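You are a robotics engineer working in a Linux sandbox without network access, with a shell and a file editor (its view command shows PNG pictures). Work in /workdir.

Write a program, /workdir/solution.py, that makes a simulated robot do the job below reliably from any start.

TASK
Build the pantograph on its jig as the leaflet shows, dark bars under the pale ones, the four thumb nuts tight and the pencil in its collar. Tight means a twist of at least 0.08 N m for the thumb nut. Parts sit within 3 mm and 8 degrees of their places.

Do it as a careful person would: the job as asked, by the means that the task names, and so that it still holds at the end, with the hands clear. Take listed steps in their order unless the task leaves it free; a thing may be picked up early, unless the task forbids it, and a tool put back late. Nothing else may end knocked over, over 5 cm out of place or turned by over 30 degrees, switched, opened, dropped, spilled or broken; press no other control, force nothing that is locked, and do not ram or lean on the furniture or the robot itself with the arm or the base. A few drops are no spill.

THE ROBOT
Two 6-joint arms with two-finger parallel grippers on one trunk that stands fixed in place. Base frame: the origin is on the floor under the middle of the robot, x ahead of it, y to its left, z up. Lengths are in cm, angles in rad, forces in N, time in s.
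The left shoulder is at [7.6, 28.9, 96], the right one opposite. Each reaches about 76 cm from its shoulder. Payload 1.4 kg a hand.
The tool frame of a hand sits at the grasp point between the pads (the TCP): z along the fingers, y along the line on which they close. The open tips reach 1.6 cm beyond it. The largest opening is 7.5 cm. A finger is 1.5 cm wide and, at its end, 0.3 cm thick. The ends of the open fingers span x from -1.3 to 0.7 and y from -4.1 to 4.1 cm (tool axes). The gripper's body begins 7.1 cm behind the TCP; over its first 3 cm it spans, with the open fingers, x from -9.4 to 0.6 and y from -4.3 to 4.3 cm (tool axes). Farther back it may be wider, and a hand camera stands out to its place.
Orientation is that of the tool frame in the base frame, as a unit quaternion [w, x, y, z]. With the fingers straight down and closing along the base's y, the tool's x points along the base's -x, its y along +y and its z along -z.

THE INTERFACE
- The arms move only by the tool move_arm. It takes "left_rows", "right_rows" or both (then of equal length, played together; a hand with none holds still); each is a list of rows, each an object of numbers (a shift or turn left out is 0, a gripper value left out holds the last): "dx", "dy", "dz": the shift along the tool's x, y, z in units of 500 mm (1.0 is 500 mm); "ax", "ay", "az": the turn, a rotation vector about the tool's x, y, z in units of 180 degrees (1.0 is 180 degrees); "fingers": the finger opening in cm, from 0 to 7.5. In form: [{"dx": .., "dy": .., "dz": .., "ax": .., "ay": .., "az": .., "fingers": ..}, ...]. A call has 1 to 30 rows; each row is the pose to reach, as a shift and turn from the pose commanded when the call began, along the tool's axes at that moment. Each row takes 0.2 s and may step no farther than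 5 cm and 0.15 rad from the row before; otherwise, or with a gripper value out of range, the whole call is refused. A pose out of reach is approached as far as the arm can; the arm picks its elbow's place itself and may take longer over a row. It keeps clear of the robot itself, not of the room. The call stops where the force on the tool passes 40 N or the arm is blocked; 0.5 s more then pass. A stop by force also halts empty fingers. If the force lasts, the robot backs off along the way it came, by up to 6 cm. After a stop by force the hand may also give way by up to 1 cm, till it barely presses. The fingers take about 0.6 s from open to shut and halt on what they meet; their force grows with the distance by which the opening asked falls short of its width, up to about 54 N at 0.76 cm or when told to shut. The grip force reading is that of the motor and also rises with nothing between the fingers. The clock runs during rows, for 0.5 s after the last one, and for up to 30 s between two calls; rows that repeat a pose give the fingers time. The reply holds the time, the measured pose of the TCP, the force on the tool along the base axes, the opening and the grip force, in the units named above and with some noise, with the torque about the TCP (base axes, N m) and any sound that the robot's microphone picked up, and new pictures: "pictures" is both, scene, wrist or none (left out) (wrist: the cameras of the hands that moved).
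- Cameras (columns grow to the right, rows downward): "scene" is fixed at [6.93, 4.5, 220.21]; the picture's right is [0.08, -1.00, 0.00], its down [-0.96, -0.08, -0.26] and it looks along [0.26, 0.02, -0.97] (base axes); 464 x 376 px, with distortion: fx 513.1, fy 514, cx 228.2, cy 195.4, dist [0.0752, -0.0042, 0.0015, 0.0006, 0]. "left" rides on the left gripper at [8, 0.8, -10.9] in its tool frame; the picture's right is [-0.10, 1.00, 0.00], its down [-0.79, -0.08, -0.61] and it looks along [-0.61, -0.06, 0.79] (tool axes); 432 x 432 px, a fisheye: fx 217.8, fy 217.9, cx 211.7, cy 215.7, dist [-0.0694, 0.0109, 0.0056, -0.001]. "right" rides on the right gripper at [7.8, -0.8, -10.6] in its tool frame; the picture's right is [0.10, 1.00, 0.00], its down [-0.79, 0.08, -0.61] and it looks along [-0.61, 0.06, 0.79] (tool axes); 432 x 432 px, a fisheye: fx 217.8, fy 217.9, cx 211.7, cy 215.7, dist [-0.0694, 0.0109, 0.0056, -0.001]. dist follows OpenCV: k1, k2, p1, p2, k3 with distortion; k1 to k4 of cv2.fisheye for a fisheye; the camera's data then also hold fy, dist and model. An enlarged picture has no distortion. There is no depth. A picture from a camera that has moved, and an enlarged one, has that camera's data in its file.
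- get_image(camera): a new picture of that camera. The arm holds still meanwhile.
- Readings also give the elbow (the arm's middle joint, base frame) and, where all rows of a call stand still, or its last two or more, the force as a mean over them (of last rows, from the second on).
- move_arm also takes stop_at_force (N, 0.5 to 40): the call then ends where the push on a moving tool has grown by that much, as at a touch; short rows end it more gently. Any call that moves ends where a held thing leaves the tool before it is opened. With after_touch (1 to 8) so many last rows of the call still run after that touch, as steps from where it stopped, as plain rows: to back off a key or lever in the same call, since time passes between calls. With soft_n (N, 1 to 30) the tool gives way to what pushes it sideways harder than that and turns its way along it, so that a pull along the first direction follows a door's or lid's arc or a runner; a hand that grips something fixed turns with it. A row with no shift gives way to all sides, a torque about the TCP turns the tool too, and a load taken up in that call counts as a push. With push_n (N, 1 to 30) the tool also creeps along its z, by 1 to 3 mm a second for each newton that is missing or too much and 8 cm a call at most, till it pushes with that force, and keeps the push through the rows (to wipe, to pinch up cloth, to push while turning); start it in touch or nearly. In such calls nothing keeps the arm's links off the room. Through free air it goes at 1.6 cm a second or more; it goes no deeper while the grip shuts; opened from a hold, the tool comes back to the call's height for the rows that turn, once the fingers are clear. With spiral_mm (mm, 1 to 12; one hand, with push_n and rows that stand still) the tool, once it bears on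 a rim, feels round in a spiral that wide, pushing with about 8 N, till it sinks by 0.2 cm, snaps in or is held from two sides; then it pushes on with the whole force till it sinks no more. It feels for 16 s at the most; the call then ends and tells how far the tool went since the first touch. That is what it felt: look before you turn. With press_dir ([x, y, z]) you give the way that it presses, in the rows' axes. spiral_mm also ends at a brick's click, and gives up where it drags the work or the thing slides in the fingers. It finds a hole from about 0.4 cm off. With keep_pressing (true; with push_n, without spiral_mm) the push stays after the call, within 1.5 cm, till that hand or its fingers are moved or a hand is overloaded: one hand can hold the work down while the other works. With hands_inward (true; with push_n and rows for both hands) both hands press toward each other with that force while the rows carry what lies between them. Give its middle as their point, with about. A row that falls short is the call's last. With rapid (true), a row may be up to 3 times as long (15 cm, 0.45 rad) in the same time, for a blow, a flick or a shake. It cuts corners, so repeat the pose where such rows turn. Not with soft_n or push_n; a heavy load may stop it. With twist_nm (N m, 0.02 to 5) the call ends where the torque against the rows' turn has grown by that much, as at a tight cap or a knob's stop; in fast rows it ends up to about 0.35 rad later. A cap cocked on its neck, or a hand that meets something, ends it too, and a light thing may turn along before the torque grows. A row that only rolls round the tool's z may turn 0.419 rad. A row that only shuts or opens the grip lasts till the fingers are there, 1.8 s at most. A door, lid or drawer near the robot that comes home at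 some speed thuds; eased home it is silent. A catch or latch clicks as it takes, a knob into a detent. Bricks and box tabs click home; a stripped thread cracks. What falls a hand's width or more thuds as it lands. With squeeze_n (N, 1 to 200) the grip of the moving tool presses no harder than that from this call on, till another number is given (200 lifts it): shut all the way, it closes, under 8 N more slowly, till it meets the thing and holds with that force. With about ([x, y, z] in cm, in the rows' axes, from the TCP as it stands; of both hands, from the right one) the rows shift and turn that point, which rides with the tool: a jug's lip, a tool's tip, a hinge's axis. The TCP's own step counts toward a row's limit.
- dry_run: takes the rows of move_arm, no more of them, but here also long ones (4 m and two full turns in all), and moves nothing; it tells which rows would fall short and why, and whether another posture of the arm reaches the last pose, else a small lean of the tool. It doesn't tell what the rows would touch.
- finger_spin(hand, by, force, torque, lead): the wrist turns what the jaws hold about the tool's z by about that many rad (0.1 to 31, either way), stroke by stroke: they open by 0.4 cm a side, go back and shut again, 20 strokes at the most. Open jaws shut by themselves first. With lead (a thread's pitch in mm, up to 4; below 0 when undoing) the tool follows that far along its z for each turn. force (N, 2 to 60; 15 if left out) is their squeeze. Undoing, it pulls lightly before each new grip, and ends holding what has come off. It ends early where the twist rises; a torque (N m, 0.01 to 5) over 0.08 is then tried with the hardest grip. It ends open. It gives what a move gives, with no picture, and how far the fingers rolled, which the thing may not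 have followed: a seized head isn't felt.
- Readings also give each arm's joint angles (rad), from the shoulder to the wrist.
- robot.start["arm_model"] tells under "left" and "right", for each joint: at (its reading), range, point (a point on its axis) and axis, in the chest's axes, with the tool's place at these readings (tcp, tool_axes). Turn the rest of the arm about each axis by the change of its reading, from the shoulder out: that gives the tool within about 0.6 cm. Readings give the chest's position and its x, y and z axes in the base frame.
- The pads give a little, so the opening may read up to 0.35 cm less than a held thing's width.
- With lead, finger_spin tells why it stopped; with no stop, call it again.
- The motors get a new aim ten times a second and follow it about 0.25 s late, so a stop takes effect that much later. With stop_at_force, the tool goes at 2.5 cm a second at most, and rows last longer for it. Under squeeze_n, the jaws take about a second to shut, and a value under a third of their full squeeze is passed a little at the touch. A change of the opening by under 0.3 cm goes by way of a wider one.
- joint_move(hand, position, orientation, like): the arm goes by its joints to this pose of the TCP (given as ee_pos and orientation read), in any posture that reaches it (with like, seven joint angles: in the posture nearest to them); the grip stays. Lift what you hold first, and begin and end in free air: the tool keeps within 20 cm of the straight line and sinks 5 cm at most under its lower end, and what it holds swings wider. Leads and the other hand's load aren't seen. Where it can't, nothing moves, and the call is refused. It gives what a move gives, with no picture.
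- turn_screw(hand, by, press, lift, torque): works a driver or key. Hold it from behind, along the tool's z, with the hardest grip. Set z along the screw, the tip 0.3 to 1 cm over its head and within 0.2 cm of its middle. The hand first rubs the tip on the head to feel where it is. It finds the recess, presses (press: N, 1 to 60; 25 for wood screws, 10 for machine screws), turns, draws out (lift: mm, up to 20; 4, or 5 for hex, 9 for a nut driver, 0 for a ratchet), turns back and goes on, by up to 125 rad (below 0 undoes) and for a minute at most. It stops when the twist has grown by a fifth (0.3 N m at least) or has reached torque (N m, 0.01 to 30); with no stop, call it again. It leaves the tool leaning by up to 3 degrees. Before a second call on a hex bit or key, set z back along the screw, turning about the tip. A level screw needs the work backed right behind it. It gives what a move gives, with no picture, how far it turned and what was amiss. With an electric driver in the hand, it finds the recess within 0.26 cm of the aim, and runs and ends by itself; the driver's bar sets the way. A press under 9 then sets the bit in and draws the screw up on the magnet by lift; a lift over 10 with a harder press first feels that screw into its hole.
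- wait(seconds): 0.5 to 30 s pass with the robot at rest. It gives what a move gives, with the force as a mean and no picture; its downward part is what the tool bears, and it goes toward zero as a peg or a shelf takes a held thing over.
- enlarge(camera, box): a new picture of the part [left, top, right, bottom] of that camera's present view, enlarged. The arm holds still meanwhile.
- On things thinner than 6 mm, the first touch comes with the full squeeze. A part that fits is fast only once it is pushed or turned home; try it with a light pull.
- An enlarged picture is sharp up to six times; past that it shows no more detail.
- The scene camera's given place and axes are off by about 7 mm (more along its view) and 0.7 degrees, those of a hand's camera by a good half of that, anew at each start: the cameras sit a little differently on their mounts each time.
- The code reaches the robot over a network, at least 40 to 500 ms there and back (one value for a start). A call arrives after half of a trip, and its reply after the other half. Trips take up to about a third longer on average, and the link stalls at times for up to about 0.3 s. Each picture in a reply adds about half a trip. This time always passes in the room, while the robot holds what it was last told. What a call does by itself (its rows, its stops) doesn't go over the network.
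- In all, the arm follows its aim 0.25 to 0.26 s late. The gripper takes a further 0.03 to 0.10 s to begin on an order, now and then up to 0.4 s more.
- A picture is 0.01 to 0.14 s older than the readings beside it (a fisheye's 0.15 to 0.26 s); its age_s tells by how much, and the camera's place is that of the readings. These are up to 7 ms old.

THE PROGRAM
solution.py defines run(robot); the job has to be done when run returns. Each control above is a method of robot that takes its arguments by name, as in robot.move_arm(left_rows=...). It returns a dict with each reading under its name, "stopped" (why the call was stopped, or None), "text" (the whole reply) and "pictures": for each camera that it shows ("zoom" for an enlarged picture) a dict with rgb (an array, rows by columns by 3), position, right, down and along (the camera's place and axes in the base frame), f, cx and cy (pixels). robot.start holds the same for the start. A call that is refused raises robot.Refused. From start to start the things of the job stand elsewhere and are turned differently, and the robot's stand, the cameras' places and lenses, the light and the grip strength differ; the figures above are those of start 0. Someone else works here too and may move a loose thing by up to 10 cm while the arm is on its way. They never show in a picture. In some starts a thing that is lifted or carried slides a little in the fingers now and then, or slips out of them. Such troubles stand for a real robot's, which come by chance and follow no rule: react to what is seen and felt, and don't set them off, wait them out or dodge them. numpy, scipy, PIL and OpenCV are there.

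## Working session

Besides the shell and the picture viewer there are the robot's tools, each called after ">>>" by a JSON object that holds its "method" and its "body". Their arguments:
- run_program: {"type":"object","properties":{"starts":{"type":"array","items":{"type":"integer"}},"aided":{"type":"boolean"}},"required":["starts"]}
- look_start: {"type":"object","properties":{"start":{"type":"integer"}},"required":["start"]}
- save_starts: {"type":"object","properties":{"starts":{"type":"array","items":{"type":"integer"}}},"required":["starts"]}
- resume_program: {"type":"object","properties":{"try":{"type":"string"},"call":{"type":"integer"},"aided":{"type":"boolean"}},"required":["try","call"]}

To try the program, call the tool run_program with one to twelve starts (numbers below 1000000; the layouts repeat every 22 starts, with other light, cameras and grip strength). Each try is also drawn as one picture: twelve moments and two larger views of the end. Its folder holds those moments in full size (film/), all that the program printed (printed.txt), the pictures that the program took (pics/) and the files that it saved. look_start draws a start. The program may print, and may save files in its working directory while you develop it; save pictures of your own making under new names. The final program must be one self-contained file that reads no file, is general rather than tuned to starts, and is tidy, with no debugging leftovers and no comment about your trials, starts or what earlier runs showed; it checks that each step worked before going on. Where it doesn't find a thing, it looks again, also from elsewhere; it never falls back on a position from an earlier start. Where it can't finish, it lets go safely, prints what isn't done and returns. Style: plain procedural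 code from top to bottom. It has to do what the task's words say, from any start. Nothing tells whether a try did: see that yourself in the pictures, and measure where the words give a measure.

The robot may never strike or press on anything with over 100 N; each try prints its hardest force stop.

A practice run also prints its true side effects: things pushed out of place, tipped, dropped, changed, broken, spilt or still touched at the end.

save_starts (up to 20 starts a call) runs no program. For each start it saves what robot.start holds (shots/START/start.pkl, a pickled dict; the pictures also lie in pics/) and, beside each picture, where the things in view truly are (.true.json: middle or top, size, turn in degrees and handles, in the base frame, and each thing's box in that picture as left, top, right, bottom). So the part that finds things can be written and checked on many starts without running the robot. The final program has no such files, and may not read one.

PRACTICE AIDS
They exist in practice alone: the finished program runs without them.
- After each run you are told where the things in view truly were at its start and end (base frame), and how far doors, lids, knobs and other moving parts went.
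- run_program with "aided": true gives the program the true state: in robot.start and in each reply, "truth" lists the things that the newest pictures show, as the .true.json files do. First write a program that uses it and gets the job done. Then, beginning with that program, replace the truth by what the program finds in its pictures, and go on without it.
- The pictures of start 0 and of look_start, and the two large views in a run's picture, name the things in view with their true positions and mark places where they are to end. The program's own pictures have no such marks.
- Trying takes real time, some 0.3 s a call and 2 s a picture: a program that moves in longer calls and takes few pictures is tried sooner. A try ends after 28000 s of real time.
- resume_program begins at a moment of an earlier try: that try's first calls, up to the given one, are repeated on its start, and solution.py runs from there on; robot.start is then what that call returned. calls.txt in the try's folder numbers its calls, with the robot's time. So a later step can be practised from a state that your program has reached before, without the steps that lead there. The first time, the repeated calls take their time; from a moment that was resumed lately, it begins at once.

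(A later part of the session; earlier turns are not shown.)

```bash
cd /workdir && wc -l src/*.py && cat src/00_head.py src/10_geometry.py src/20_shapes.py
```

```text
   43 src/00_head.py
  152 src/10_geometry.py
  164 src/20_shapes.py
  133 src/30_fit.py
  204 src/40_belief.py
  143 src/45_move.py
  108 src/50_look.py
  190 src/55_find.py
  187 src/60_plan.py
  287 src/70_work.py
   86 src/90_run.py
 1697 total
"""Builds the pantograph on its jig."""
import functools
import itertools
import time

import cv2
import numpy as np
from numpy.linalg import inv, norm
from scipy.linalg import block_diag
from scipy.spatial import ConvexHull
from scipy.spatial.transform import Rotation

TABLE = 74.0                      # height of the table top
PITCH = 11.2                      # from hole to hole in a bar
BOARD, SOCKET_FLOOR = 2.0, 1.2    # heights on the jig, above the table
BLOCK, STUD = 2.4, 4.55           # heights on a post
BAR = 0.6                         # thickness of a bar
NUT = 1.4                         # height of a nut
NUT_LOOSE, NUT_TIGHT = 5.4, 4.8   # its underside above the table, before and after it is screwed down
THREAD = 0.1                      # its way in one turn
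PENCIL = 8.5                      # length of the pencil
POINTS = {name: np.array([7.8 * i, 8.037 * j + 0.5]) for name, (i, j) in dict(
    anchor=(-2, -1), left=(-1, 0), apex=(0, 1), right=(1, 0), ring=(2, -1), base=(0, -1)).items()}
SOCKETS = ("apex", "left", "right", "base")
BARS = {"long dark bar": ("anchor", "left", "apex"), "short dark bar": ("base", "right"),
        "short pale bar": ("left", "base"), "long pale bar": ("apex", "right", "ring")}
STEPS = ([("post", (point,)) for point in SOCKETS] + list(BARS.items())
         + [("nut", (point,)) for point in SOCKETS] + [("pencil", ("ring",))])
WIDTHS = {"post": 1.6, "nut": 2.2, "pencil": 0.75, **dict.fromkeys(BARS, 2.0)}

# Colours, as logarithms of their ratios to the table's.
WOOD, DARK_WOOD = np.log([1.06, 0.93, 0.73]), np.log([0.60, 0.44, 0.40])
BLACK, STEEL = np.log([0.25, 0.24, 0.25]), np.log([0.72, 0.70, 0.68])
BRASS, RED = np.log([0.80, 0.62, 0.24]), np.log([0.90, 0.32, 0.25])


class Mishap(Exception):
    """A step didn't work as it should."""


def expect(condition, trouble):
    if not condition:
        raise Mishap(trouble)


# ---------------------------------------------------------------- geometry

def pose(turn=None, place=(0, 0, 0)):
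    T = np.eye(4)
    if turn is not None:
        T[:3, :3] = turn
    T[:3, 3] = place
    return T


def rotation(vector):
    return cv2.Rodrigues(np.array(vector, float))[0]


def rotation_vector(turn):
    return Rotation.from_matrix(turn).as_rotvec()


def upright(place, yaw=0.0):
    return pose(rotation([0, 0, yaw]), place)


def shift(x, y, z):
    return pose(None, (x, y, z))


def twist(v):
    """The pose of a shift v[:3] and a turn v[3:]."""
    return pose(rotation(v[3:6]), v[:3])


def untwist(T):
    return np.r_[T[:3, 3], rotation_vector(T[:3, :3])]


def difference(to, of):
    """Shift and turn, along the base axes, that lead from one pose to another."""
    return np.r_[to[:3, 3] - of[:3, 3], rotation_vector(to[:3, :3] @ of[:3, :3].T)]


def displaced(T, v):
    return pose(rotation(v[3:]) @ T[:3, :3], T[:3, 3] + v[:3])


def apply(T, points):
    return np.asarray(points, float) @ T[:3, :3].T + T[:3, 3]


def adjoint(T):
    """Takes a small twist in the frame T to the frame that T is given in."""
    A = np.zeros((6, 6))
    A[:3, :3] = A[3:, 3:] = T[:3, :3]
    A[:3, 3:] = np.cross(T[:3, 3], T[:3, :3].T).T
    return A


def unit(v):
    v = np.asarray(v, float)
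    return v / (norm(v, axis=-1, keepdims=True) + 1e-12)


def yaw_of(T):
    return np.arctan2(T[1, 0], T[0, 0])


def lean(T):
    """The angle between a tool's fingers and straight down."""
    return np.arccos(np.clip(-T[2, 2], -1, 1))


def wrapped(angle, period=2 * np.pi):
    return (angle + period / 2) % period - period / 2


def spread(x, y, z, about_x, about_y, about_z):
    """A pose covariance from deviations in cm and degrees."""
    return np.diag(np.r_[x, y, z, np.radians([about_x, about_y, about_z])] ** 2)


def along_axes(T, doubt):
    """A pose covariance along the axes of the pose T."""
    turn = block_diag(T[:3, :3], T[:3, :3])
    return turn.T @ doubt @ turn


# ---------------------------------------------------------------- cameras

def given_camera(pic):
    axes = np.array([pic["right"], pic["down"], pic["along"]], float).T
    return pose(Rotation.from_matrix(axes).as_matrix(), pic["position"])


def lens_scale(k, s):
    return 1 + s * (k[0] + s * (k[1] + s * (k[2] + s * k[3])))


def radial_lens(k, a, b):
    s = np.minimum(a * a + b * b, 4)
    scale = lens_scale([k[0], k[1], k[4], 0], s)
    return (a * scale + 2 * k[2] * a * b + k[3] * (s + 2 * a * a),
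            b * scale + k[2] * (s + 2 * b * b) + 2 * k[3] * a * b)


def lens_middle(pic):
    """cx and cy count from the picture's corner, and a fisheye's picture lies a trifle off its enlargements."""
    return np.array([pic["cx"], pic["cy"]]) - ([0.7, 0.6] if pic.get("model") == "fisheye" else 0.5)


def project(pic, points):
    """Pixels of points given in the camera's frame."""
    x, y, z = np.moveaxis(np.asarray(points, float), -1, 0)
    if pic.get("model") == "fisheye":
        r = np.hypot(x, y) + 1e-12
        angle = np.minimum(np.arctan2(r, z), 1.7)
        scale = angle * lens_scale(pic["dist"], angle * angle) / r
        a, b = x * scale, y * scale
    else:
        a, b = x / np.maximum(z, 1e-2), y / np.maximum(z, 1e-2)
        if "dist" in pic:
            a, b = radial_lens(pic["dist"], a, b)
    return np.stack([pic["f"] * a, pic.get("fy", pic["f"]) * b], -1) + lens_middle(pic)


def rays(pic, pixels):
    """Unit directions, in the camera's frame, of pixels."""
    a, b = np.moveaxis((pixels - lens_middle(pic)) / [pic["f"], pic.get("fy", pic["f"])], -1, 0)
    if pic.get("model") == "fisheye":
        angle = r = np.hypot(a, b) + 1e-12
        for _ in range(8):
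            angle = r / lens_scale(pic["dist"], angle * angle)
        return np.stack([a / r * np.sin(angle), b / r * np.sin(angle), np.cos(angle)], -1)
    x, y = a, b
    for _ in range(6 if "dist" in pic else 0):
        u, v = radial_lens(pic["dist"], x, y)
        x, y = x + a - u, y + b - v
    return unit(np.stack([x, y, np.ones_like(x)], -1))


def in_picture(pic, pixels, margin=3):
    rows, columns = pic["rgb"].shape[:2]
    u, v = pixels[..., 0], pixels[..., 1]
    inside = (u > margin) & (v > margin) & (u < columns - 1 - margin) & (v < rows - 1 - margin)
    if pic.get("model") == "fisheye":
        inside &= np.hypot(u - pic["cx"], v - pic["cy"]) < 1.02 * pic["f"] - margin
    return inside


def sample(image, pixels):
    pixels = np.asarray(pixels, np.float32)
    return cv2.remap(image, pixels[..., 0], pixels[..., 1], cv2.INTER_CUBIC, borderMode=cv2.BORDER_REPLICATE)


# ---------------------------------------------------------------- shapes
# A shape is a list of convex solids and a table of points along its edges. A row of the table holds
# the point, the edge's direction, the normals and colours of the faces left and right of it, the
# length that the point stands for, the width of a printed line (else 0) and how true the edge is.

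CREASE = -1.0    # the width of an edge whose sides differ by the light alone, in no known way


def shaded(colour, normal):
    return colour + (normal[2] - 1) * np.array([0.30, 0.34, 0.40])


def edge_points(a, b, normals, colours, step, width=0.0, slack=0.015):
    a, b = np.array(a, float), np.array(b, float)
    count = max(1, int(round(norm(b - a) / step)))
    points = a + (b - a) * (np.arange(count)[:, None] + 0.5) / count
    rest = np.r_[unit(b - a), normals[0], normals[1], colours[0], colours[1], norm(b - a) / count, width, slack]
    return np.c_[points, np.tile(rest, (count, 1))]


def solid(corners, colour, step=0.15, slack=0.015, matt=True, where=None):
    """The convex hull of some corners; where(points) picks the edge points that are to be used."""
    corners = np.array(corners, float)
    hull = ConvexHull(corners)
    normals = hull.equations[:, :3]
    table = []
    for face, (triangle, neighbours) in enumerate(zip(hull.simplices, hull.neighbors)):
        for k, other in enumerate(neighbours):
            if other > face and normals[face] @ normals[other] < 0.9999:
                a, b = corners[triangle[k - 2]], corners[triangle[k - 1]]
                if (b - a) @ np.cross(normals[face], normals[other]) < 0:
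                    a, b = b, a
                pair = normals[[face, other]]
                table.append(edge_points(a, b, pair, [shaded(colour, n) if matt else colour for n in pair],
                                         step, slack=slack))
    table = np.vstack(table)
    middle = corners.mean(0)
    body = dict(planes=np.unique(hull.equations.round(5), axis=0), colour=colour, middle=middle,
                radius=norm(corners - middle, axis=1).max(), corners=corners)
    return [body], table if where is None else table[where(table[:, :3])]


def mark(line, inner, outer, step=0.15, width=0.0, normal=(0, 0, 1), slack=0.01):
    """A line on a surface, with one colour to its left (or, with a width, on it) and one beside."""
    return [], np.vstack([edge_points(a, b, (normal, normal), (inner, outer), step, width, slack)
                          for a, b in zip(line[:-1], line[1:])])


def shape(*pieces):
    return dict(solids=[s for solids, _ in pieces for s in solids], edges=np.vstack([e for _, e in pieces]))


def circle(radius, z, middle=(0, 0), count=24):
    angles = np.linspace(0, 2 * np.pi, count + 1)
    radius /= np.cos(np.pi / count)
    return np.c_[middle[0] + radius * np.cos(angles), middle[1] + radius * np.sin(angles), np.full(count + 1, z)]


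def turned(profile, middle=(0, 0), count=24):
    return np.vstack([circle(radius, z, middle, count)[:-1] for radius, z in profile])


def box(xs, ys, zs):
    return list(itertools.product(xs, ys, zs))


def jig_shape():
    anchor, ring = POINTS["anchor"], POINTS["ring"]
    pieces = [solid(box((-18.48, 18.48), (-11.47, 11.47), (0.15, BOARD - 0.02)), WOOD, 0.5, 0.05,
                    where=lambda p: p[:, 2] > 1.9),
              solid(turned([(1.6, BOARD), (1.6, 2.35), (0.9, 2.58)], anchor), STEEL, 0.4, 0.05, False),
              solid(turned([(0.9, 2.5), (0.9, 3.6)], anchor), STEEL, 0.4, 0.05, False),
              solid(turned([(0.28, 3.6), (0.28, 4.72), (0.18, 4.9)], anchor, 16), STEEL, 0.2, 0.03, False),
              solid(turned([(1.2, BOARD), (1.2, 4.18)], ring), WOOD, 0.3, 0.03),
              mark(circle(0.63, 4.18, ring), WOOD - 0.8, WOOD, slack=0.02)]
    pieces[0][0][0]["hollows"] = 0.6
    for names in BARS.values():
        a, b = POINTS[names[0]], POINTS[names[-1]]
        end = apply(upright((0, 0, 0), np.arctan2(*(a - b)[::-1]) - np.pi / 2), circle(1.393, 0))[:13]
        outline = np.r_[[*a, BOARD] + end, [*b, BOARD] - end, [*a, BOARD] + end[:1]]
        pieces.append(mark(outline, WOOD - 0.6, WOOD, 0.4, 0.035))
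    for name in SOCKETS:
        for k in range(4):
            T = upright([*POINTS[name], BOARD], k * np.pi / 2)
            chamfer = T[:3, :3] @ unit([-1, 0, 0.75])
            pieces.append(mark(apply(T, [[0.85, -0.7, -0.2], [0.85, 0.7, -0.2]]), WOOD - 0.45, WOOD, 0.2,
                               normal=chamfer, slack=0.04))
            pieces.append(mark(apply(T, [[1, -0.8, 0], [1, 0.8, 0]]), WOOD - 0.45, WOOD, 0.2,
                               normal=-chamfer, slack=0.015))
    return shape(*pieces)


def post_shape():
    return shape(solid(box((-0.785, 0.785), (-0.785, 0.785), (0.015, BLOCK - 0.015)), BLACK + 0.3),
                 solid(turned([(0.3, BLOCK), (0.3, 3.5), (0.275, 4.38), (0.18, STUD)], count=16), STEEL,
                       0.1, 0.02, False))


def nut_shape():
    return shape(solid(turned([(1.0, 0.5), (1.09, 0.6), (1.09, 1.29), (1.0, NUT)], count=36), BRASS, 0.2, 0.035, False),
                 solid(turned([(0.7, 0), (0.7, 0.5)]), BRASS, 0.2, 0.03, False),
                 mark(circle(1.0, NUT, count=36), BRASS - 0.2, BRASS, width=CREASE),
                 mark(circle(0.33, NUT), BRASS - 0.2, BRASS, width=CREASE, slack=0.005),
                 *[mark(circle(radius, 0), BRASS - 0.4, BRASS, width=CREASE, normal=(0, 0, -1)) for radius in (0.33, 0.7)])


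def bar_shape(name):
    holes = (np.arange(len(BARS[name])) - (len(BARS[name]) - 1) / 2) * PITCH
    colour, ink = (DARK_WOOD, WOOD) if "dark" in name else (WOOD, WOOD - 0.45)
    ends = [turned([(0.99, 0.01), (0.99, BAR - 0.01)], (x, 0)) for x in (holes[0] - 0.25, holes[-1] + 0.25)]
    pieces = [solid(np.vstack(ends), colour, 0.3, 0.025)]
    for x, point in zip(holes, BARS[name]):
        if point == "ring":
            pieces += [solid(turned([(0.8, BAR), (0.8, 1.97)], (x, 0)), BRASS, matt=False),
                       mark(circle(0.41, 2.0, (x, 0), 16), BRASS - 0.4, BRASS, width=CREASE)]
        else:
            pieces += [mark(circle(0.6, BAR, (x, 0)), BRASS - 0.4, BRASS, width=CREASE),
                       mark(circle(0.35, BAR, (x, 0), 16), BRASS - 0.4, BRASS, width=CREASE, slack=0.02)]
    for k in range(6 * (len(holes) - 1)):
        if k % 6:
            x = holes[0] + k * PITCH / 6
            pieces.append(mark([[x, -0.45, BAR], [x, 0.45, BAR]], ink, colour, width=0.07))
    return shape(*pieces)


@functools.cache
def hand_shape(opening):
    """The fingers and the gripper's body, in the tool frame."""
    pieces = [solid(box((-9, 0.6), (-4.8, 4.8), (-9, -6.3)), BLACK, where=lambda p: p[:, 2] > 0),
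              solid(box((-7.5, -1), (-3, 3), (-19, -9)), BLACK, where=lambda p: p[:, 2] > 0)]
    # Sections of a finger: z, front, back, inner face, outer face at the front and at the back.
    cuts = [(1.6, 0.5, -0.74, 0.01, 0.24, 0.24), (1.52, 0.6, -0.8, 0.015, 0.275, 0.24),
            (-1.22, 0.6, -3.28, 0.135, 0.77, 0.5), (-4.0, 0.6, -5.8, 0.258, 1.94, 0.7),
            (-6.3, 0.6, -9.4, 0.26, 2.6, 1.0)]
    for side in (-1, 1):
        for part in (cuts[:3], cuts[2:4], cuts[3:]):
            corners = [(x, side * (y + opening / 2), z) for z, front, back, inner, thick, thin in part
                       for x, y in ((front, inner), (front, thick), (back, inner), (back, thin))]
            pieces.append(solid(corners, BLACK, 0.1, matt=False,
                                where=lambda p: (p[:, 2] > -3.9) & (p[:, 0] > -4)))
    return shape(*pieces)


def pencil_shape(foot):
    return shape(solid(turned([(0.375, foot + 1.2), (0.375, foot + PENCIL)], count=16), RED, matt=False),
                 solid(turned([(0.03, foot), (0.37, foot + 1.2)], count=16), WOOD, slack=0.05))


def block_shape(*contents):
    return shape(solid(turned([(2.19, 0), (2.19, 3.98)], count=36), WOOD, 0.3, 0.03),
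                 *[(form["solids"], form["edges"]) for form in contents])


SHAPES = {"jig": jig_shape(), "post": post_shape(), "nut": nut_shape(), "pencil": pencil_shape(0),
          "block": block_shape(), "pencil in block": block_shape(pencil_shape(0.5)),
          **{name: bar_shape(name) for name in BARS}}

# The poses in which a part rests on a level surface: upright, on its side (along x) and upside down.
RESTS = {"post": [pose(), twist([-1.3, 0, 0.785, 0, np.pi / 2, 0])],
         "nut": [pose(), twist([-0.95, 0, 1.1, 0, np.pi / 2, 0]), twist([0, 0, NUT, 0, np.pi, 0])],
         "pencil": [twist([-5.5, 0, 0.375, 0, np.pi / 2, 0])],
         **{kind: [pose()] for kind in ("jig", "pencil in block", *BARS)}}
```

```bash
cd /workdir && cat src/30_fit.py src/40_belief.py
```

```text
# ---------------------------------------------------------------- fitting shapes to pictures

HUES = np.array([[1 / 3, 1 / 3, 1 / 3], [1.3, 0, -1.3], [-1, 2, -1]]).T    # lightness, warmth, greenness


def cast(points, bodies):
    """For points in the camera's frame: whether a body hides them, and the colour behind them."""
    distance, direction = norm(points, axis=1), unit(points)
    hidden, behind = np.zeros(len(points), bool), np.zeros((len(points), 3))
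    nearest = np.full(len(points), np.inf)
    for index, (form, T) in enumerate(bodies):
        eye, along = -T[:3, 3] @ T[:3, :3], direction @ T[:3, :3]
        for body in form["solids"]:
            to_middle = body["middle"] - eye
            near = np.flatnonzero(to_middle @ to_middle - (along @ to_middle) ** 2 < body["radius"] ** 2)
            if not len(near):
                continue
            slope = along[near] @ body["planes"][:, :3].T + 1e-12
            reach = -(body["planes"] @ np.r_[eye, 1]) / slope
            enter = np.where(slope < 0, reach, 0).max(1)
            leave = np.where(slope > 0, reach, np.inf).min(1)
            hidden[near] |= np.minimum(leave, distance[near]) - enter > 0.08 + body.get("hollows", 0) * (index == 0)
            first = (leave - enter > 0.05) & (leave > distance[near] + 0.05) & (enter < nearest[near])
            nearest[near[first]], behind[near[first]] = enter[first], body["colour"]
    return hidden, behind


def visible_edges(pics, frame, group, others):
    """Points (in the frame), directions, contrasts, sizes and the ground's side of the edges that should show."""
    rows = []
    for form, T in group:
        edges = form["edges"]
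        view = inv(frame @ T)[:3, 3] - edges[:, :3]
        facing = np.c_[(view * edges[:, 6:9]).sum(1), (view * edges[:, 9:12]).sum(1)] > 0
        points = apply(T, edges[:, :3])
        keep = facing.any(1) & ~(facing.all(1) & (edges[:, 12] == edges[:, 15]))
        keep &= np.any([in_picture(pic, project(pic, apply(frame, points))) for pic in pics], 0)
        rows.append(np.c_[points, edges[:, 3:6] @ T[:3, :3].T, edges[:, 12:], facing][keep])
    rows = np.vstack(rows)
    hidden, behind = cast(apply(frame, rows[:, :3]), [(form, frame @ T) for form, T in group] + others)
    left = np.where(rows[:, 15:16] > 0, rows[:, 6:9], behind)
    right = np.where(rows[:, 16:17] > 0, rows[:, 9:12], behind)
    contrast = (right - left) @ HUES
    ground = rows[:, 15] - rows[:, 16]
    return np.c_[rows[:, :6], contrast, rows[:, 12:15], ground][~hidden & (norm(contrast, axis=1) > 0.15)]


def smooth_colours(pic):
    if "smooth" not in pic:
        pic["smooth"] = cv2.GaussianBlur(pic["rgb"].astype(np.float32), (0, 0), 0.6)
    return pic["smooth"]


def edge_matches(pic, frame, edges, root):
    """Looks across each edge for the three best steps in colour. root spans the doubt about the frame."""
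    edges = edges[in_picture(pic, project(pic, apply(frame, edges[:, :3])))]
    if not len(edges):
        return np.zeros((0, 14))
    points, contrast, (length, width, slack, ground) = edges[:, :3], edges[:, 6:9], edges[:, 9:].T
    pixels = project(pic, apply(frame, points))
    run = (project(pic, apply(frame, points + 1e-3 * edges[:, 3:6])) - pixels) / 1e-3
    along = unit(run)
    across = along[:, ::-1] * [-1, 1]
    lever = np.stack([((project(pic, apply(frame, points + 1e-3 * axis)) - pixels) * across).sum(1) / 1e-3
                      for axis in np.eye(3)], 1)
    jacobian = np.c_[lever, np.cross(points, lever)]
    scale = norm(lever, axis=1)
    reach = np.clip(2.5 * np.percentile(norm(jacobian @ root, axis=1), 80), 3, 70)
    step = np.maximum(0.5 if reach < 25 else 1.0, width * scale / 4)
    count = int(reach / step.min()) + 5
    offsets = np.arange(-count, count + 1) * step[:, None]
    line = pixels[:, None] + offsets[..., None] * across[:, None]
    span = np.clip(length * norm(run, axis=1) / 3, 0.5, 2)[:, None, None] * along[:, None]
    profile = np.mean([sample(smooth_colours(pic), line + k * span) for k in (-1, 0, 1)], 0)
    hues, light = np.log(np.maximum(profile, 0) + 10) @ HUES, profile.sum(2)
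    is_line = (width > 0)[:, None]
    change = np.where(is_line[..., None], (hues[:, 8:] + hues[:, :-8]) / 2 - hues[:, 4:-4], hues[:, 8:] - hues[:, :-8])
    sharp = np.where(is_line, (light[:, 7:-1] + light[:, 1:-7] - 2 * light[:, 4:-4]) * np.sign(contrast[:, :1]),
                     norm(profile[:, 6:-2] - profile[:, 2:-6], axis=2))
    shadow = np.clip((contrast[:, :1] - change[..., 0]) * ground[:, None], 0, 0.6) * ground[:, None]
    wanted = contrast[:, None] - shadow[..., None] * [1, -0.3, 0]
    agree = np.where((width == CREASE)[:, None], norm(change, axis=2), np.maximum((change * unit(wanted)).sum(2), 0))
    lopsided = np.where(is_line, 0.5 * norm(hues[:, 8:] - hues[:, :-8], axis=2), 0)
    expected = np.maximum(norm(wanted, axis=2), np.minimum(norm(contrast, axis=1), 0.4)[:, None])
    expected *= np.where(is_line, np.clip(width * scale / 2.5, 0.1, 1)[:, None], 1)
    score = np.minimum(agree / (0.6 * expected), 1) ** 2
    score *= np.minimum(1.15 * agree / (np.hypot(norm(change, axis=2), 2 * lopsided) + 1e-6), 1) ** 2
    before, at, after = sharp[:, :-2], sharp[:, 1:-1], sharp[:, 2:]
    score = score[:, 1:-1] * ((at >= before) & (at > after))
    exact = offsets[:, 5:-5] + step[:, None] * np.clip(0.5 * (after - before) / (2 * at - before - after + 1e-6), -1, 1)
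    best = np.argsort(-score * np.exp(-0.5 * (exact / (reach + 1)) ** 2), axis=1)[:, :3]
    weight = np.minimum(length * norm(run, axis=1), 5) / 5 * np.minimum(norm(contrast, axis=1) / 0.4, 1)
    weight *= np.where(width > 0, np.minimum(width * scale / 0.35, 1), 1)
    return np.c_[jacobian, np.take_along_axis(exact, best, 1), np.take_along_axis(score, best, 1), weight,
                 np.hypot(0.35, slack * scale)]


def settle(matches, root, start, tries, search):
    """The most likely change (in units of root) from the expected pose, its doubt and the share of edges met."""
    J = matches[:, :6] @ root
    offsets, scores = matches[:, 6:9] + (J @ start)[:, None], matches[:, 9:12]
    weight, noise = matches[:, 12], matches[:, 13]
    x = start + search * np.random.default_rng(0).normal(size=(tries, 6)) * (np.arange(tries) > 0)[:, None]
    for width in np.r_[0.5 * search * 0.7 ** np.arange(12 if search else 0), 0, 0, 0]:
        sigma = np.hypot(noise, width * norm(J, axis=1))
        likely = scores * np.exp(-0.5 * ((offsets - (x @ J.T)[..., None]) / (1.6 * sigma[:, None])) ** 2)
        share = likely / (likely.sum(2, keepdims=True) + 0.15) * (0.3 * weight / sigma ** 2)[:, None]
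        information = np.eye(6) + (J.T * share.sum(2)[:, None]) @ J
        x = np.linalg.solve(information, ((share * offsets).sum(2) @ J)[..., None])[..., 0]
    met = likely.max(2) @ weight
    k = np.argmax(met - 0.5 * (x * x).sum(1))
    return x[k], inv(information[k]), met[k] / weight.sum()


def fit(pics, frame, group, others, doubt):
    """Fits the pose, in the camera's frame, of a rigid group of shapes to pictures from one place.

    group holds shapes with their poses in the frame, others those of further bodies in the camera's;
    doubt is the covariance of the frame along its own axes. Gives pose, doubt and share of edges met.
    """
    root = np.linalg.cholesky(doubt + 1e-12 * np.eye(6))
    x, left, met = np.zeros(6), np.eye(6), 0.0
    for search, tries in ((1.0, 24), (0.25, 2), (0.0, 1), (0.0, 1)):
        now = frame @ twist(root @ x)
        edges = visible_edges(pics, now, group, others)
        window = root * search if search else 1.5 * root @ np.linalg.cholesky(left)
        matches = np.vstack([edge_matches(pic, now, edges, window) for pic in pics])
        if matches[:, 12].sum() < 2:
            return frame, doubt, 0.0
        x, left, met = settle(matches, root, x, tries, search)
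    return frame @ twist(root @ x), root @ left @ root.T, met


# ---------------------------------------------------------------- the arms' kinematics

HANDS = ("left", "right")
SHOULDER, UPPER_ARM, FOREARM, WRIST, TOOL = 2.0, 26.4, (-6.0, 24.5), 7.4, (4.4, 0, 16.63)
LINKS = np.array([(0, 0, 0), (SHOULDER, 0, 0), (0, 0, UPPER_ARM), (FOREARM[0], 0, FOREARM[1]), (0, 0, WRIST), (0, 0, 0)])
AXES = np.eye(3)[[2, 1, 1, 1, 0, 2]]
STRAIGHT = np.array([0, 0, 0, 0, np.pi / 2, 0])
LIMITS = np.array([(-2.5, -1.45, 0.55, -1.45, 0.15, -1.97), (2.5, 2.0, 2.85, 1.45, 3.0, 1.97)])


def chain(q):
    """The tool's pose in the arm's base, the twist of each joint and the weight's torque on it."""
    T, twists, places = pose(), [], []
    for link, axis, angle in zip(LINKS, AXES, q - STRAIGHT):
        T = T @ pose(rotation(axis * angle), link)
        twists.append(T[:3, :3] @ axis)
        places.append(T[:3, 3])
    axes, places, T = np.array(twists), np.array(places), T @ shift(*TOOL)
    radii = np.r_[places[:5], apply(T, [[-4.4, 0, -11]])] @ [np.cos(q[0]), np.sin(q[0]), 0]
    weights = np.array([0, 0, 0.10, 0.045, 0.08, 0.08])
    torques = [(radii[k:] - radii[k]) @ weights[k:] for k in (1, 2, 3)]
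    return T, np.c_[np.cross(places, axes), axes].T, np.r_[0, torques, 0, 0]


def unchain(T):
    """The joint angles for a pose of the tool in the arm's base; out of reach the elbow is straight."""
    wrist = apply(T, -np.array(TOOL))
    waist = np.arctan2(wrist[1], wrist[0])
    R = rotation([0, 0, -waist]) @ T[:3, :3]
    pitch = np.arctan2(R[0, 2], R[2, 2]) % (2 * np.pi)
    out, up = np.hypot(*wrist[:2]) - WRIST * np.sin(pitch) - SHOULDER, wrist[2] - WRIST * np.cos(pitch)
    forearm = np.hypot(*FOREARM)
    bend = np.arccos(np.clip((out ** 2 + up ** 2 - UPPER_ARM ** 2 - forearm ** 2) / (2 * UPPER_ARM * forearm), -1, 1))
    shoulder = np.arctan2(out, up) - np.arctan2(forearm * np.sin(bend), UPPER_ARM + forearm * np.cos(bend))
    elbow = bend - np.arctan2(*FOREARM)
    return STRAIGHT + [waist, shoulder, elbow, pitch - shoulder - elbow, -np.arcsin(R[1, 2]), np.arctan2(R[1, 0], R[1, 1])]


def leeway(q):
    """How far the joints are from their limits; below zero a pose is out of reach."""
    return min((q - LIMITS[0]).min(), (LIMITS[1] - q).min())


# ---------------------------------------------------------------- what is believed about the cell
# Things form a tree: each has a pose in the frame of what carries it. One Kalman filter holds the
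# doubt about all these poses and about the errors in the arms' joints.

things, arms, cell = {}, {}, {}


def new_unknowns(doubt):
    known = len(cell["doubt"])
    cell["doubt"] = block_diag(cell["doubt"], doubt)
    return slice(known, known + len(doubt))


def put(name, kind, carrier, T, doubt):
    """Sets a thing's pose anew, forgetting what was known of it."""
    if name not in cell["unknowns"]:
        cell["unknowns"][name] = new_unknowns(doubt)
    at = cell["unknowns"][name]
    cell["doubt"][at] = cell["doubt"][:, at] = 0
    cell["doubt"][at, at] = doubt
    things[name] = dict(kind=kind, carrier=carrier, pose=T, at=at)


def loosen(name, doubt):
    """Allows for a thing having moved a little."""
    at = things[name]["at"]
    cell["doubt"][at, at] += doubt


def forget(name):
    """Drops a part from the belief, noting where to begin the search for it."""
    cell["last seen"] = where(name)[:2, 3]
    cell["mounted"] = {step: part for step, part in cell["mounted"].items() if part != name}
    cell["tight"].discard(name)
    del things[name]


def error_terms(q, side):
    """How offset, slack, play and sag add up to the error of each joint."""
    return np.hstack([np.eye(6), np.eye(6), np.diag(side), np.diag(chain(q)[2])])


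def locate(name):
    """A thing's pose in the base frame, and its twist for a change of each unknown."""
    if name is None:
        return pose(), np.zeros((6, len(cell["doubt"])))
    T, G = locate(things[name]["carrier"])
    if name in arms:
        arm = arms[name]
        terms = error_terms(arm["joints"], arm["side"])
        tool, twists, _ = chain(arm["joints"] + terms @ arm["errors"])
        G[:, arm["at"]] = adjoint(T) @ twists @ terms
        T = T @ tool
    T = T @ things[name]["pose"]
    G[:, things[name]["at"]] = adjoint(T)
    return T, G


def where(name, of=None):
    return inv(locate(of)[0]) @ locate(name)[0]


def relation(name, of):
    """A thing's pose in another's frame, and its twist, along its own axes, for each unknown."""
    (T, G), (U, V) = locate(name), locate(of)
    return inv(U) @ T, adjoint(inv(T)) @ (G - V)


def hand_over(name, carrier, doubt, T=None):
    """Lets something else carry a thing from now on; T is its new pose in the base frame, if it has moved."""
    relative, H = relation(name, carrier)
    at, change = things[name]["at"], np.eye(len(cell["doubt"]))
    change[at] = H
    cell["doubt"] = change @ cell["doubt"] @ change.T
    cell["doubt"][at, at] += doubt
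    things[name].update(carrier=carrier, pose=relative if T is None else inv(where(carrier)) @ T)


def learn(H, before, change, after):
    """Takes in that a relation, with the doubt before, has been found changed, with the doubt after."""
    gain = cell["doubt"] @ H.T @ inv(before)
    step = gain @ change
    doubt = cell["doubt"] - gain @ (before - after) @ gain.T
    cell["doubt"] = (doubt + doubt.T) / 2
    for thing in things.values():
        thing["pose"] = thing["pose"] @ twist(step[thing["at"]])
    for arm in arms.values():
        arm["errors"] = arm["errors"] + step[arm["at"]]


def tell(name, of, T, doubt):
    """Takes in that a thing has about the pose T in another's frame."""
    frame, H = relation(name, of)
    before = H @ cell["doubt"] @ H.T + 1e-9 * np.eye(6)
    after = inv(inv(before) + inv(doubt))
    learn(H, before, after @ inv(doubt) @ untwist(inv(frame) @ T), after)


def tool_at(hand, q, side):
    """Where the tool truly is at these readings of the joints."""
    return where(hand + " base") @ chain(q + error_terms(q, side) @ arms[hand]["errors"])[0] @ things[hand]["pose"]


def joints_for(hand, T, side=np.zeros(6)):
    """What the joints will read when the tool truly has this pose."""
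    q = unchain(inv(things[hand + " base"]["pose"]) @ T @ inv(things[hand]["pose"]))
    return q - error_terms(q, side) @ arms[hand]["errors"]


def read_pose(reply, hand):
    w, x, y, z = reply[hand + "_orientation"]
    return pose(Rotation.from_quat([x, y, z, w]).as_matrix(), reply[hand + "_ee_pos"])


def read_joints(reply, hand, base):
    """The joints' readings, refined by the finer reading of the tool's pose."""
    mirror = [-1, 1, 1, 1, -1, -1] if hand == "left" else 1
    q = STRAIGHT + (np.delete(reply[hand + "_joint angles"], 2) - STRAIGHT) * mirror
    T, twists, _ = chain(q)
    weights = np.array([0.08, 0.08, 0.08, 0.8, 0.8, 0.8])
    J = weights[:, None] * (adjoint(shift(*-T[:3, 3])) @ twists)
    return q + np.linalg.solve(J.T @ J + np.eye(6), J.T @ (weights * difference(inv(base) @ read_pose(reply, hand), T)))


def take_readings(reply):
    for hand, arm in arms.items():
        if hand + "_ee_pos" not in reply:
            continue
        q = read_joints(reply, hand, arm["base"])
        way = np.maximum(abs(q - arm["joints"]) - 0.001, 0)
        arm.update(joints=q, opening=reply[hand + "_grip_width"], force=np.array(reply[hand + "_ft_force"]),
                   side=np.tanh((arm["aim"] - q) / (0.15 * FRICTION)) if way.any() or arm["driven"] else arm["side"],
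                   driven=False)
        kept, slack = np.exp(-way / 0.15), np.arange(6, 12) + arm["at"].start
        arm["errors"][6:12] *= kept
        cell["doubt"][slack] *= kept[:, None]
        cell["doubt"][:, slack] *= kept
        cell["doubt"][slack, slack] += (1 - kept ** 2) * np.radians(0.15) ** 2


def begin(robot):
    """Sets up the belief from the first readings."""
    for store in (things, arms, cell):
        store.clear()
    cell.update(robot=robot, doubt=np.zeros((0, 0)), unknowns={}, pictures={}, mounted={}, tight=set(), used={},
                table=np.zeros((2, *CELLS)))
    start = robot.start
    for hand in HANDS:
        base = shift(*start["arm_model"][hand]["point"][0][:2], round(start["chest position"][2], 1))
        q = read_joints(start, hand, base)
        deviations = np.radians(np.repeat([2.0, 0.15, 0.05, 0.15], 6))
        arms[hand] = dict(base=base, joints=q, aim=q, side=np.zeros(6), driven=False, holds=None,
                          friction=FRICTION * [[1, 0.8, 1, 1, 1, 1], [1, 1.3, 1, 1, 1, 1]], at=new_unknowns(np.diag(deviations ** 2)),
                          errors=np.r_[np.zeros(12), -PLAY, np.zeros(6)])
        put(hand + " base", None, None, base, spread(0.4, 0.4, 0.4, 0.3, 0.3, 0.1))
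        put(hand, "hand", hand + " base", pose(), spread(0.2, 0.2, 0.3, 0.3, 0.3, 0.1))
        put(hand + " camera", None, hand, inv(read_pose(start, hand)) @ given_camera(start["pictures"][hand]),
            spread(0.35, 0.35, 0.5, 0.35, 0.35, 0.35))
    take_readings(start)
```

```bash
cd /workdir && cat src/45_move.py src/50_look.py
```

```text
# ---------------------------------------------------------------- moving

FRICTION = np.radians([0.38, 1.4, 1.0, 0.85, 0.72, 0.8])    # by this much each joint trails its aim
PLAY = np.radians([0.16, 0.1, 0.02, 0.17, 0.17, 0.2])        # and the link trails its motor
JUMP = np.radians([0.12, 0.3, 0.3, 0.12, 0.1, 0.15])         # how inexact a small step of each joint is


def row_to(start, T, fingers):
    step = untwist(inv(start) @ T) / [50, 50, 50, np.pi, np.pi, np.pi]
    row = dict(zip(("dx", "dy", "dz", "ax", "ay", "az"), map(float, step)))
    return row if fingers is None else dict(row, fingers=float(np.clip(fingers, 0, 7.5)))


def send(hand, aims, **options):
    """Plays a list of (joint aims, finger opening or None), one row each unless a step is too long."""
    arm, rows = arms[hand], []
    last, longest = arm["aim"], 3 if options.get("rapid") else 1
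    for q, fingers in aims:
        poses = [chain(last + (q - last) * k / 4)[0] for k in range(5)]
        steps = np.array([difference(b, a) for a, b in zip(poses, poses[1:])]) * 4 / longest
        count = 1 + int(max(norm(steps[:, :3], axis=1).max() / 4.5, norm(steps[:, 3:], axis=1).max() / 0.14))
        rows += [(last + (q - last) * k / count, fingers) for k in range(1, count + 1)]
        last = q
    cell["pictures"].clear()
    while rows:
        start = chain(arm["aim"])[0]
        count = len(list(itertools.takewhile(lambda row: abs(row[0] - arm["aim"]).sum() < 3, rows[:30])))
        part, rows = rows[:count], rows[count:]
        reply = cell["robot"].move_arm(**{hand + "_rows": [row_to(start, chain(q)[0], fingers) for q, fingers in part]},
                                       **options)
        arm.update(aim=part[-1][0], driven=True)
        take_readings(reply)
        if reply["stopped"]:
            arm["aim"] = arm["joints"]
            expect("twist_nm" in options and "twist" in reply["stopped"], reply["stopped"])
            break
    return reply


def follow(hand, path, fingers=None, touching=False, **options):
    """Leads the joints along a path of readings, aiming ahead of it by their friction.

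    In free air, what they fall short at the end tells the friction for the next time.
    """
    arm, aims = arms[hand], []
    side = np.sign(arm["side"])
    for last, q in zip(path, path[1:]):
        moves = abs(q - last) > 3e-4
        turns = moves & (np.sign(q - last) != side)
        side = np.where(moves, np.sign(q - last), side)
        friction = side * np.where(side > 0, *arm["friction"])
        if not aims or (abs(q - last) * turns).max() > 0.01:
            aims.append((last + friction * np.where(moves, 0.85, 0.4), fingers))
        aims.append((q + friction * np.where(moves, 1, 0.4), fingers))
    reply = send(hand, aims + aims[-1:] * 2 + [(path[-1] + 0.4 * friction, fingers)], **options)
    if not touching:
        short = np.clip(side * moves * (path[-1] - arm["joints"]), -0.015, 0.015)
        arm["friction"] = np.clip(arm["friction"] + 0.6 * short * [side > 0, side < 0], 0.3 * FRICTION, 2 * FRICTION)
    return reply


def through(hand, poses):
    """The joints' readings as the tool passes through some poses, without the first."""
    plain = np.array([joints_for(hand, T) for T in poses])
    return [joints_for(hand, T, side) for T, side in zip(poses[1:], np.sign(np.diff(plain, axis=0)))]


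def straight(hand, start, end, step):
    change = difference(end, start)
    count = 1 + int(max(norm(change[:3]) / step, norm(change[3:]) / 0.1))
    return through(hand, [displaced(start, change * k / count) for k in range(count + 1)])


def glide(hand, *poses, step=1.5, **options):
    """Moves the tool through some poses on straight lines."""
    path = [arms[hand]["joints"]]
    for start, end in zip((where(hand),) + poses, poses):
        path += straight(hand, start, end, step)
    return follow(hand, path, **options)


def shut(hand, force):
    send(hand, [(arms[hand]["aim"], 0)] * 2, squeeze_n=force)


def release(hand, opening):
    """Takes the strain out of the arm, then opens the fingers."""
    q = arms[hand]["joints"]
    send(hand, [(q, None), (q, opening)])


def raised(T, height):
    return shift(0, 0, height) @ T


def miss(hand, goal, point):
    """The shift of a point (tool frame) and the turn that would bring the tool to a pose; and each joint's share."""
    T = where(hand)
    twists = adjoint(shift(*-apply(T, point)) @ where(hand + " base")) @ chain(arms[hand]["joints"])[1]
    return difference(goal @ shift(*point), T @ shift(*point)), twists


def home_in(hand, goal, point, tolerance, above=0.0, tries=8):
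    """Nudges the fewest joints till the tool has a pose. Tells how many tolerances it is still off.

    With above, it stays that much higher, at the place from which the shoulder alone lowers it to the pose.
    """
    arm = arms[hand]
    tolerance = np.r_[tolerance[:3], np.radians(tolerance[3:])]
    for attempt in range(tries + 1):
        error, J = miss(hand, goal, point)
        weigh = np.eye(6)
        if above:
            weigh[[0, 1, 3, 4], 2] = -J[[0, 1, 3, 4], 1] / J[2, 1]
        error, J = (weigh @ error + [0, 0, above, 0, 0, 0]) / tolerance, weigh @ J / tolerance[:, None]
        best, change = error @ error - 0.3, None
        for chosen in itertools.product((0, 1), repeat=6):
            step = np.linalg.lstsq(J * chosen, error, rcond=1e-9)[0] * chosen
            cost = norm(error - J @ step) ** 2 + norm(J * chosen * JUMP) ** 2 * 0.4
            if cost < best:
                best, change = cost, step
        if abs(error).max() < 1 or change is None or attempt == tries:
            break
        change += (change != 0) * (arm["side"] - np.sign(change)) * arm["errors"][12:18]
        follow(hand, [arm["joints"], arm["joints"] + change])
    return abs(error).max()


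def lower_by_shoulder(hand, depth):
    """Lowers the tool while friction keeps all other joints just where they are."""
    _, J = miss(hand, where(hand), (0, 0, 1))
    q = arms[hand]["joints"]
    follow(hand, list(np.linspace(q, q - np.eye(6)[1] * depth / J[2, 1], 4)), touching=True)


def rock(hand):
    """Rocks the wrist while the shoulder presses lightly, so that a part slides off the edge it has met."""
    middle = arms[hand]["aim"] + FRICTION * [0, 0.7, 0, 0, 0, 0]
    swing = (FRICTION + np.radians(1.3)) * [0, 0, 0, 1, 1, 1]
    rates = 2 * np.pi / np.array([1, 1, 1, 6, 4, 9])
    send(hand, [(middle + swing * np.sin(rates * k) * min(1, k / 5, (18 - k) / 6), None) for k in range(19)])


# ---------------------------------------------------------------- looking

SEEN = 0.35    # the share of a thing's edges that must be met for it to count as seen


def shape_of(name):
    kind = things[name]["kind"]
    return hand_shape(round(arms[name]["opening"], 2)) if kind == "hand" else SHAPES.get(kind)


def picture(hand, box=None):
    """What a hand's camera sees, or a box of that enlarged, once the arm has come to rest."""
    if not cell["pictures"]:
        time.sleep(0.25)
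    if (hand, box) not in cell["pictures"]:
        robot = cell["robot"]
        reply = robot.enlarge(camera=hand, box=list(box)) if box else robot.get_image(camera=hand)
        cell["pictures"][hand, box] = reply["pictures"]["zoom" if box else hand]
    return cell["pictures"][hand, box]


def close_up(hand, place, radius):
    """An enlarged picture round a place in the base frame, in a list that is empty if it is out of view."""
    lens = cell["robot"].start["pictures"][hand]
    point = apply(inv(where(hand + " camera")), place)
    pixel, size = project(lens, point), np.array(lens["rgb"].shape[1::-1])
    if point[2] < 1 or not in_picture(lens, pixel):
        return []
    half = np.clip(lens["f"] * radius / norm(point) / size[0], 1 / 12, 1 / 4) * size
    middle = np.clip(pixel, half, size - half)
    return [picture(hand, tuple(np.r_[middle - half, middle + half].astype(int).tolist()))]


def match(hand, name, pics, moved=0.0):
    """Fits a thing to pictures. Gives the share of its edges that are met, and what could be learnt."""
    frame, H = relation(name, hand + " camera")
    view = unit(frame[:3, 3]) @ frame[:3, :3]
    noise = spread(0.012, 0.012, 0.012, 0.1, 0.1, 0.05)
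    if things[name]["kind"] in ("jig", *BARS):
        noise[:3, :3] += np.outer(view, view) * (0.003 * norm(frame[:3, 3])) ** 2
    else:
        noise += block_diag(np.outer(view, view) * (0.01 * norm(frame[:3, 3])) ** 2, np.eye(3) * 0.007 ** 2)
    before = H @ cell["doubt"] @ H.T + noise + moved
    to_camera = inv(where(hand + " camera"))
    others = [(shape_of(body), to_camera @ where(body)) for body in things if body != name and shape_of(body)]
    found, after, met = fit(pics, frame, [(shape_of(name), pose())], others, before) if pics else (frame, before, 0.0)
    return met, (H, before, untwist(inv(frame) @ found), after)


def at_pads(name, hand, doubt):
    """A covariance given along the tool's axes between the fingertips, in a part's frame."""
    to_part = adjoint(where(hand, name) @ shift(0, 0, 1.2))
    return to_part @ doubt @ to_part.T


def stray(name):
    """The doubt about a thing that may have slid in the fingers, sit high on the jig or have been nudged."""
    thing = things[name]
    if thing["carrier"] in arms:
        return at_pads(name, thing["carrier"], spread(0.15, 0.01, 0.15, 0.3, 3, 0.3))
    if thing["carrier"] == "jig":
        return spread(0.04, 0.04, 0.25, 1.5, 1.5, 0.5)
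    if name == "jig":
        return spread(0.2, 0.2, 0.01, 0.02, 0.02, 0.7)
    return along_axes(where(name), spread(0.2, 0.2, 0.03, 0.5, 0.5, 3))


def observe(hand, name, pics, strays=(0, 1, 4)):
    """Learns a thing's pose from pictures, allowing that it has moved if it fits clearly better so. Is it seen?"""
    fits = []
    for size in strays:
        moved = stray(name) * size ** 2
        met, lesson = match(hand, name, pics, moved)
        surprise = lesson[2] @ inv(lesson[1]) @ lesson[2]
        fits.append((met - 0.06 * len(fits) - 0.004 * max(surprise - 20, 0), moved, lesson))
    score, moved, lesson = max(fits, key=lambda option: option[0])
    if score > SEEN:
        loosen(name, moved)
        learn(*lesson)
    return score > SEEN


def pictures_of(hand, name):
    """The pictures that show a thing best from where a hand is."""
    kind = things[name]["kind"]
    if kind == "jig":
        return [picture(hand)] + close_up(hand, where(name)[:3, 3], 16)
    if kind in BARS:
        near = np.clip(where(hand, name)[0, 3], -PITCH / 2, PITCH / 2) * (len(BARS[kind]) > 2)
        return [picture(hand)] + close_up(hand, apply(where(name), (near, 0, BAR)), 8)
    height, radius = {"post": (2.2, 3.2), "nut": (0.8, 2.6)}.get(kind, (4.5, 5.5))
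    return close_up(hand, apply(where(name), (0, 0, height)), radius)


def look_at(hand, name, **options):
    return observe(hand, name, pictures_of(hand, name), **options)


def look_round(hand, point=None):
    """Takes the hand's bearings from the jig, with a close-up of one point, and notes where the table is bare."""
    pics = close_up(hand, apply(where("jig"), [*POINTS[point], BOARD]), 3.5) if point else []
    seen = observe(hand, "jig", [picture(hand)] + pics)
    if seen:
        maps, weight = from_above(hand, TABLE)
        cell["table"] += [maps["table"] * weight, weight]
    return seen
```

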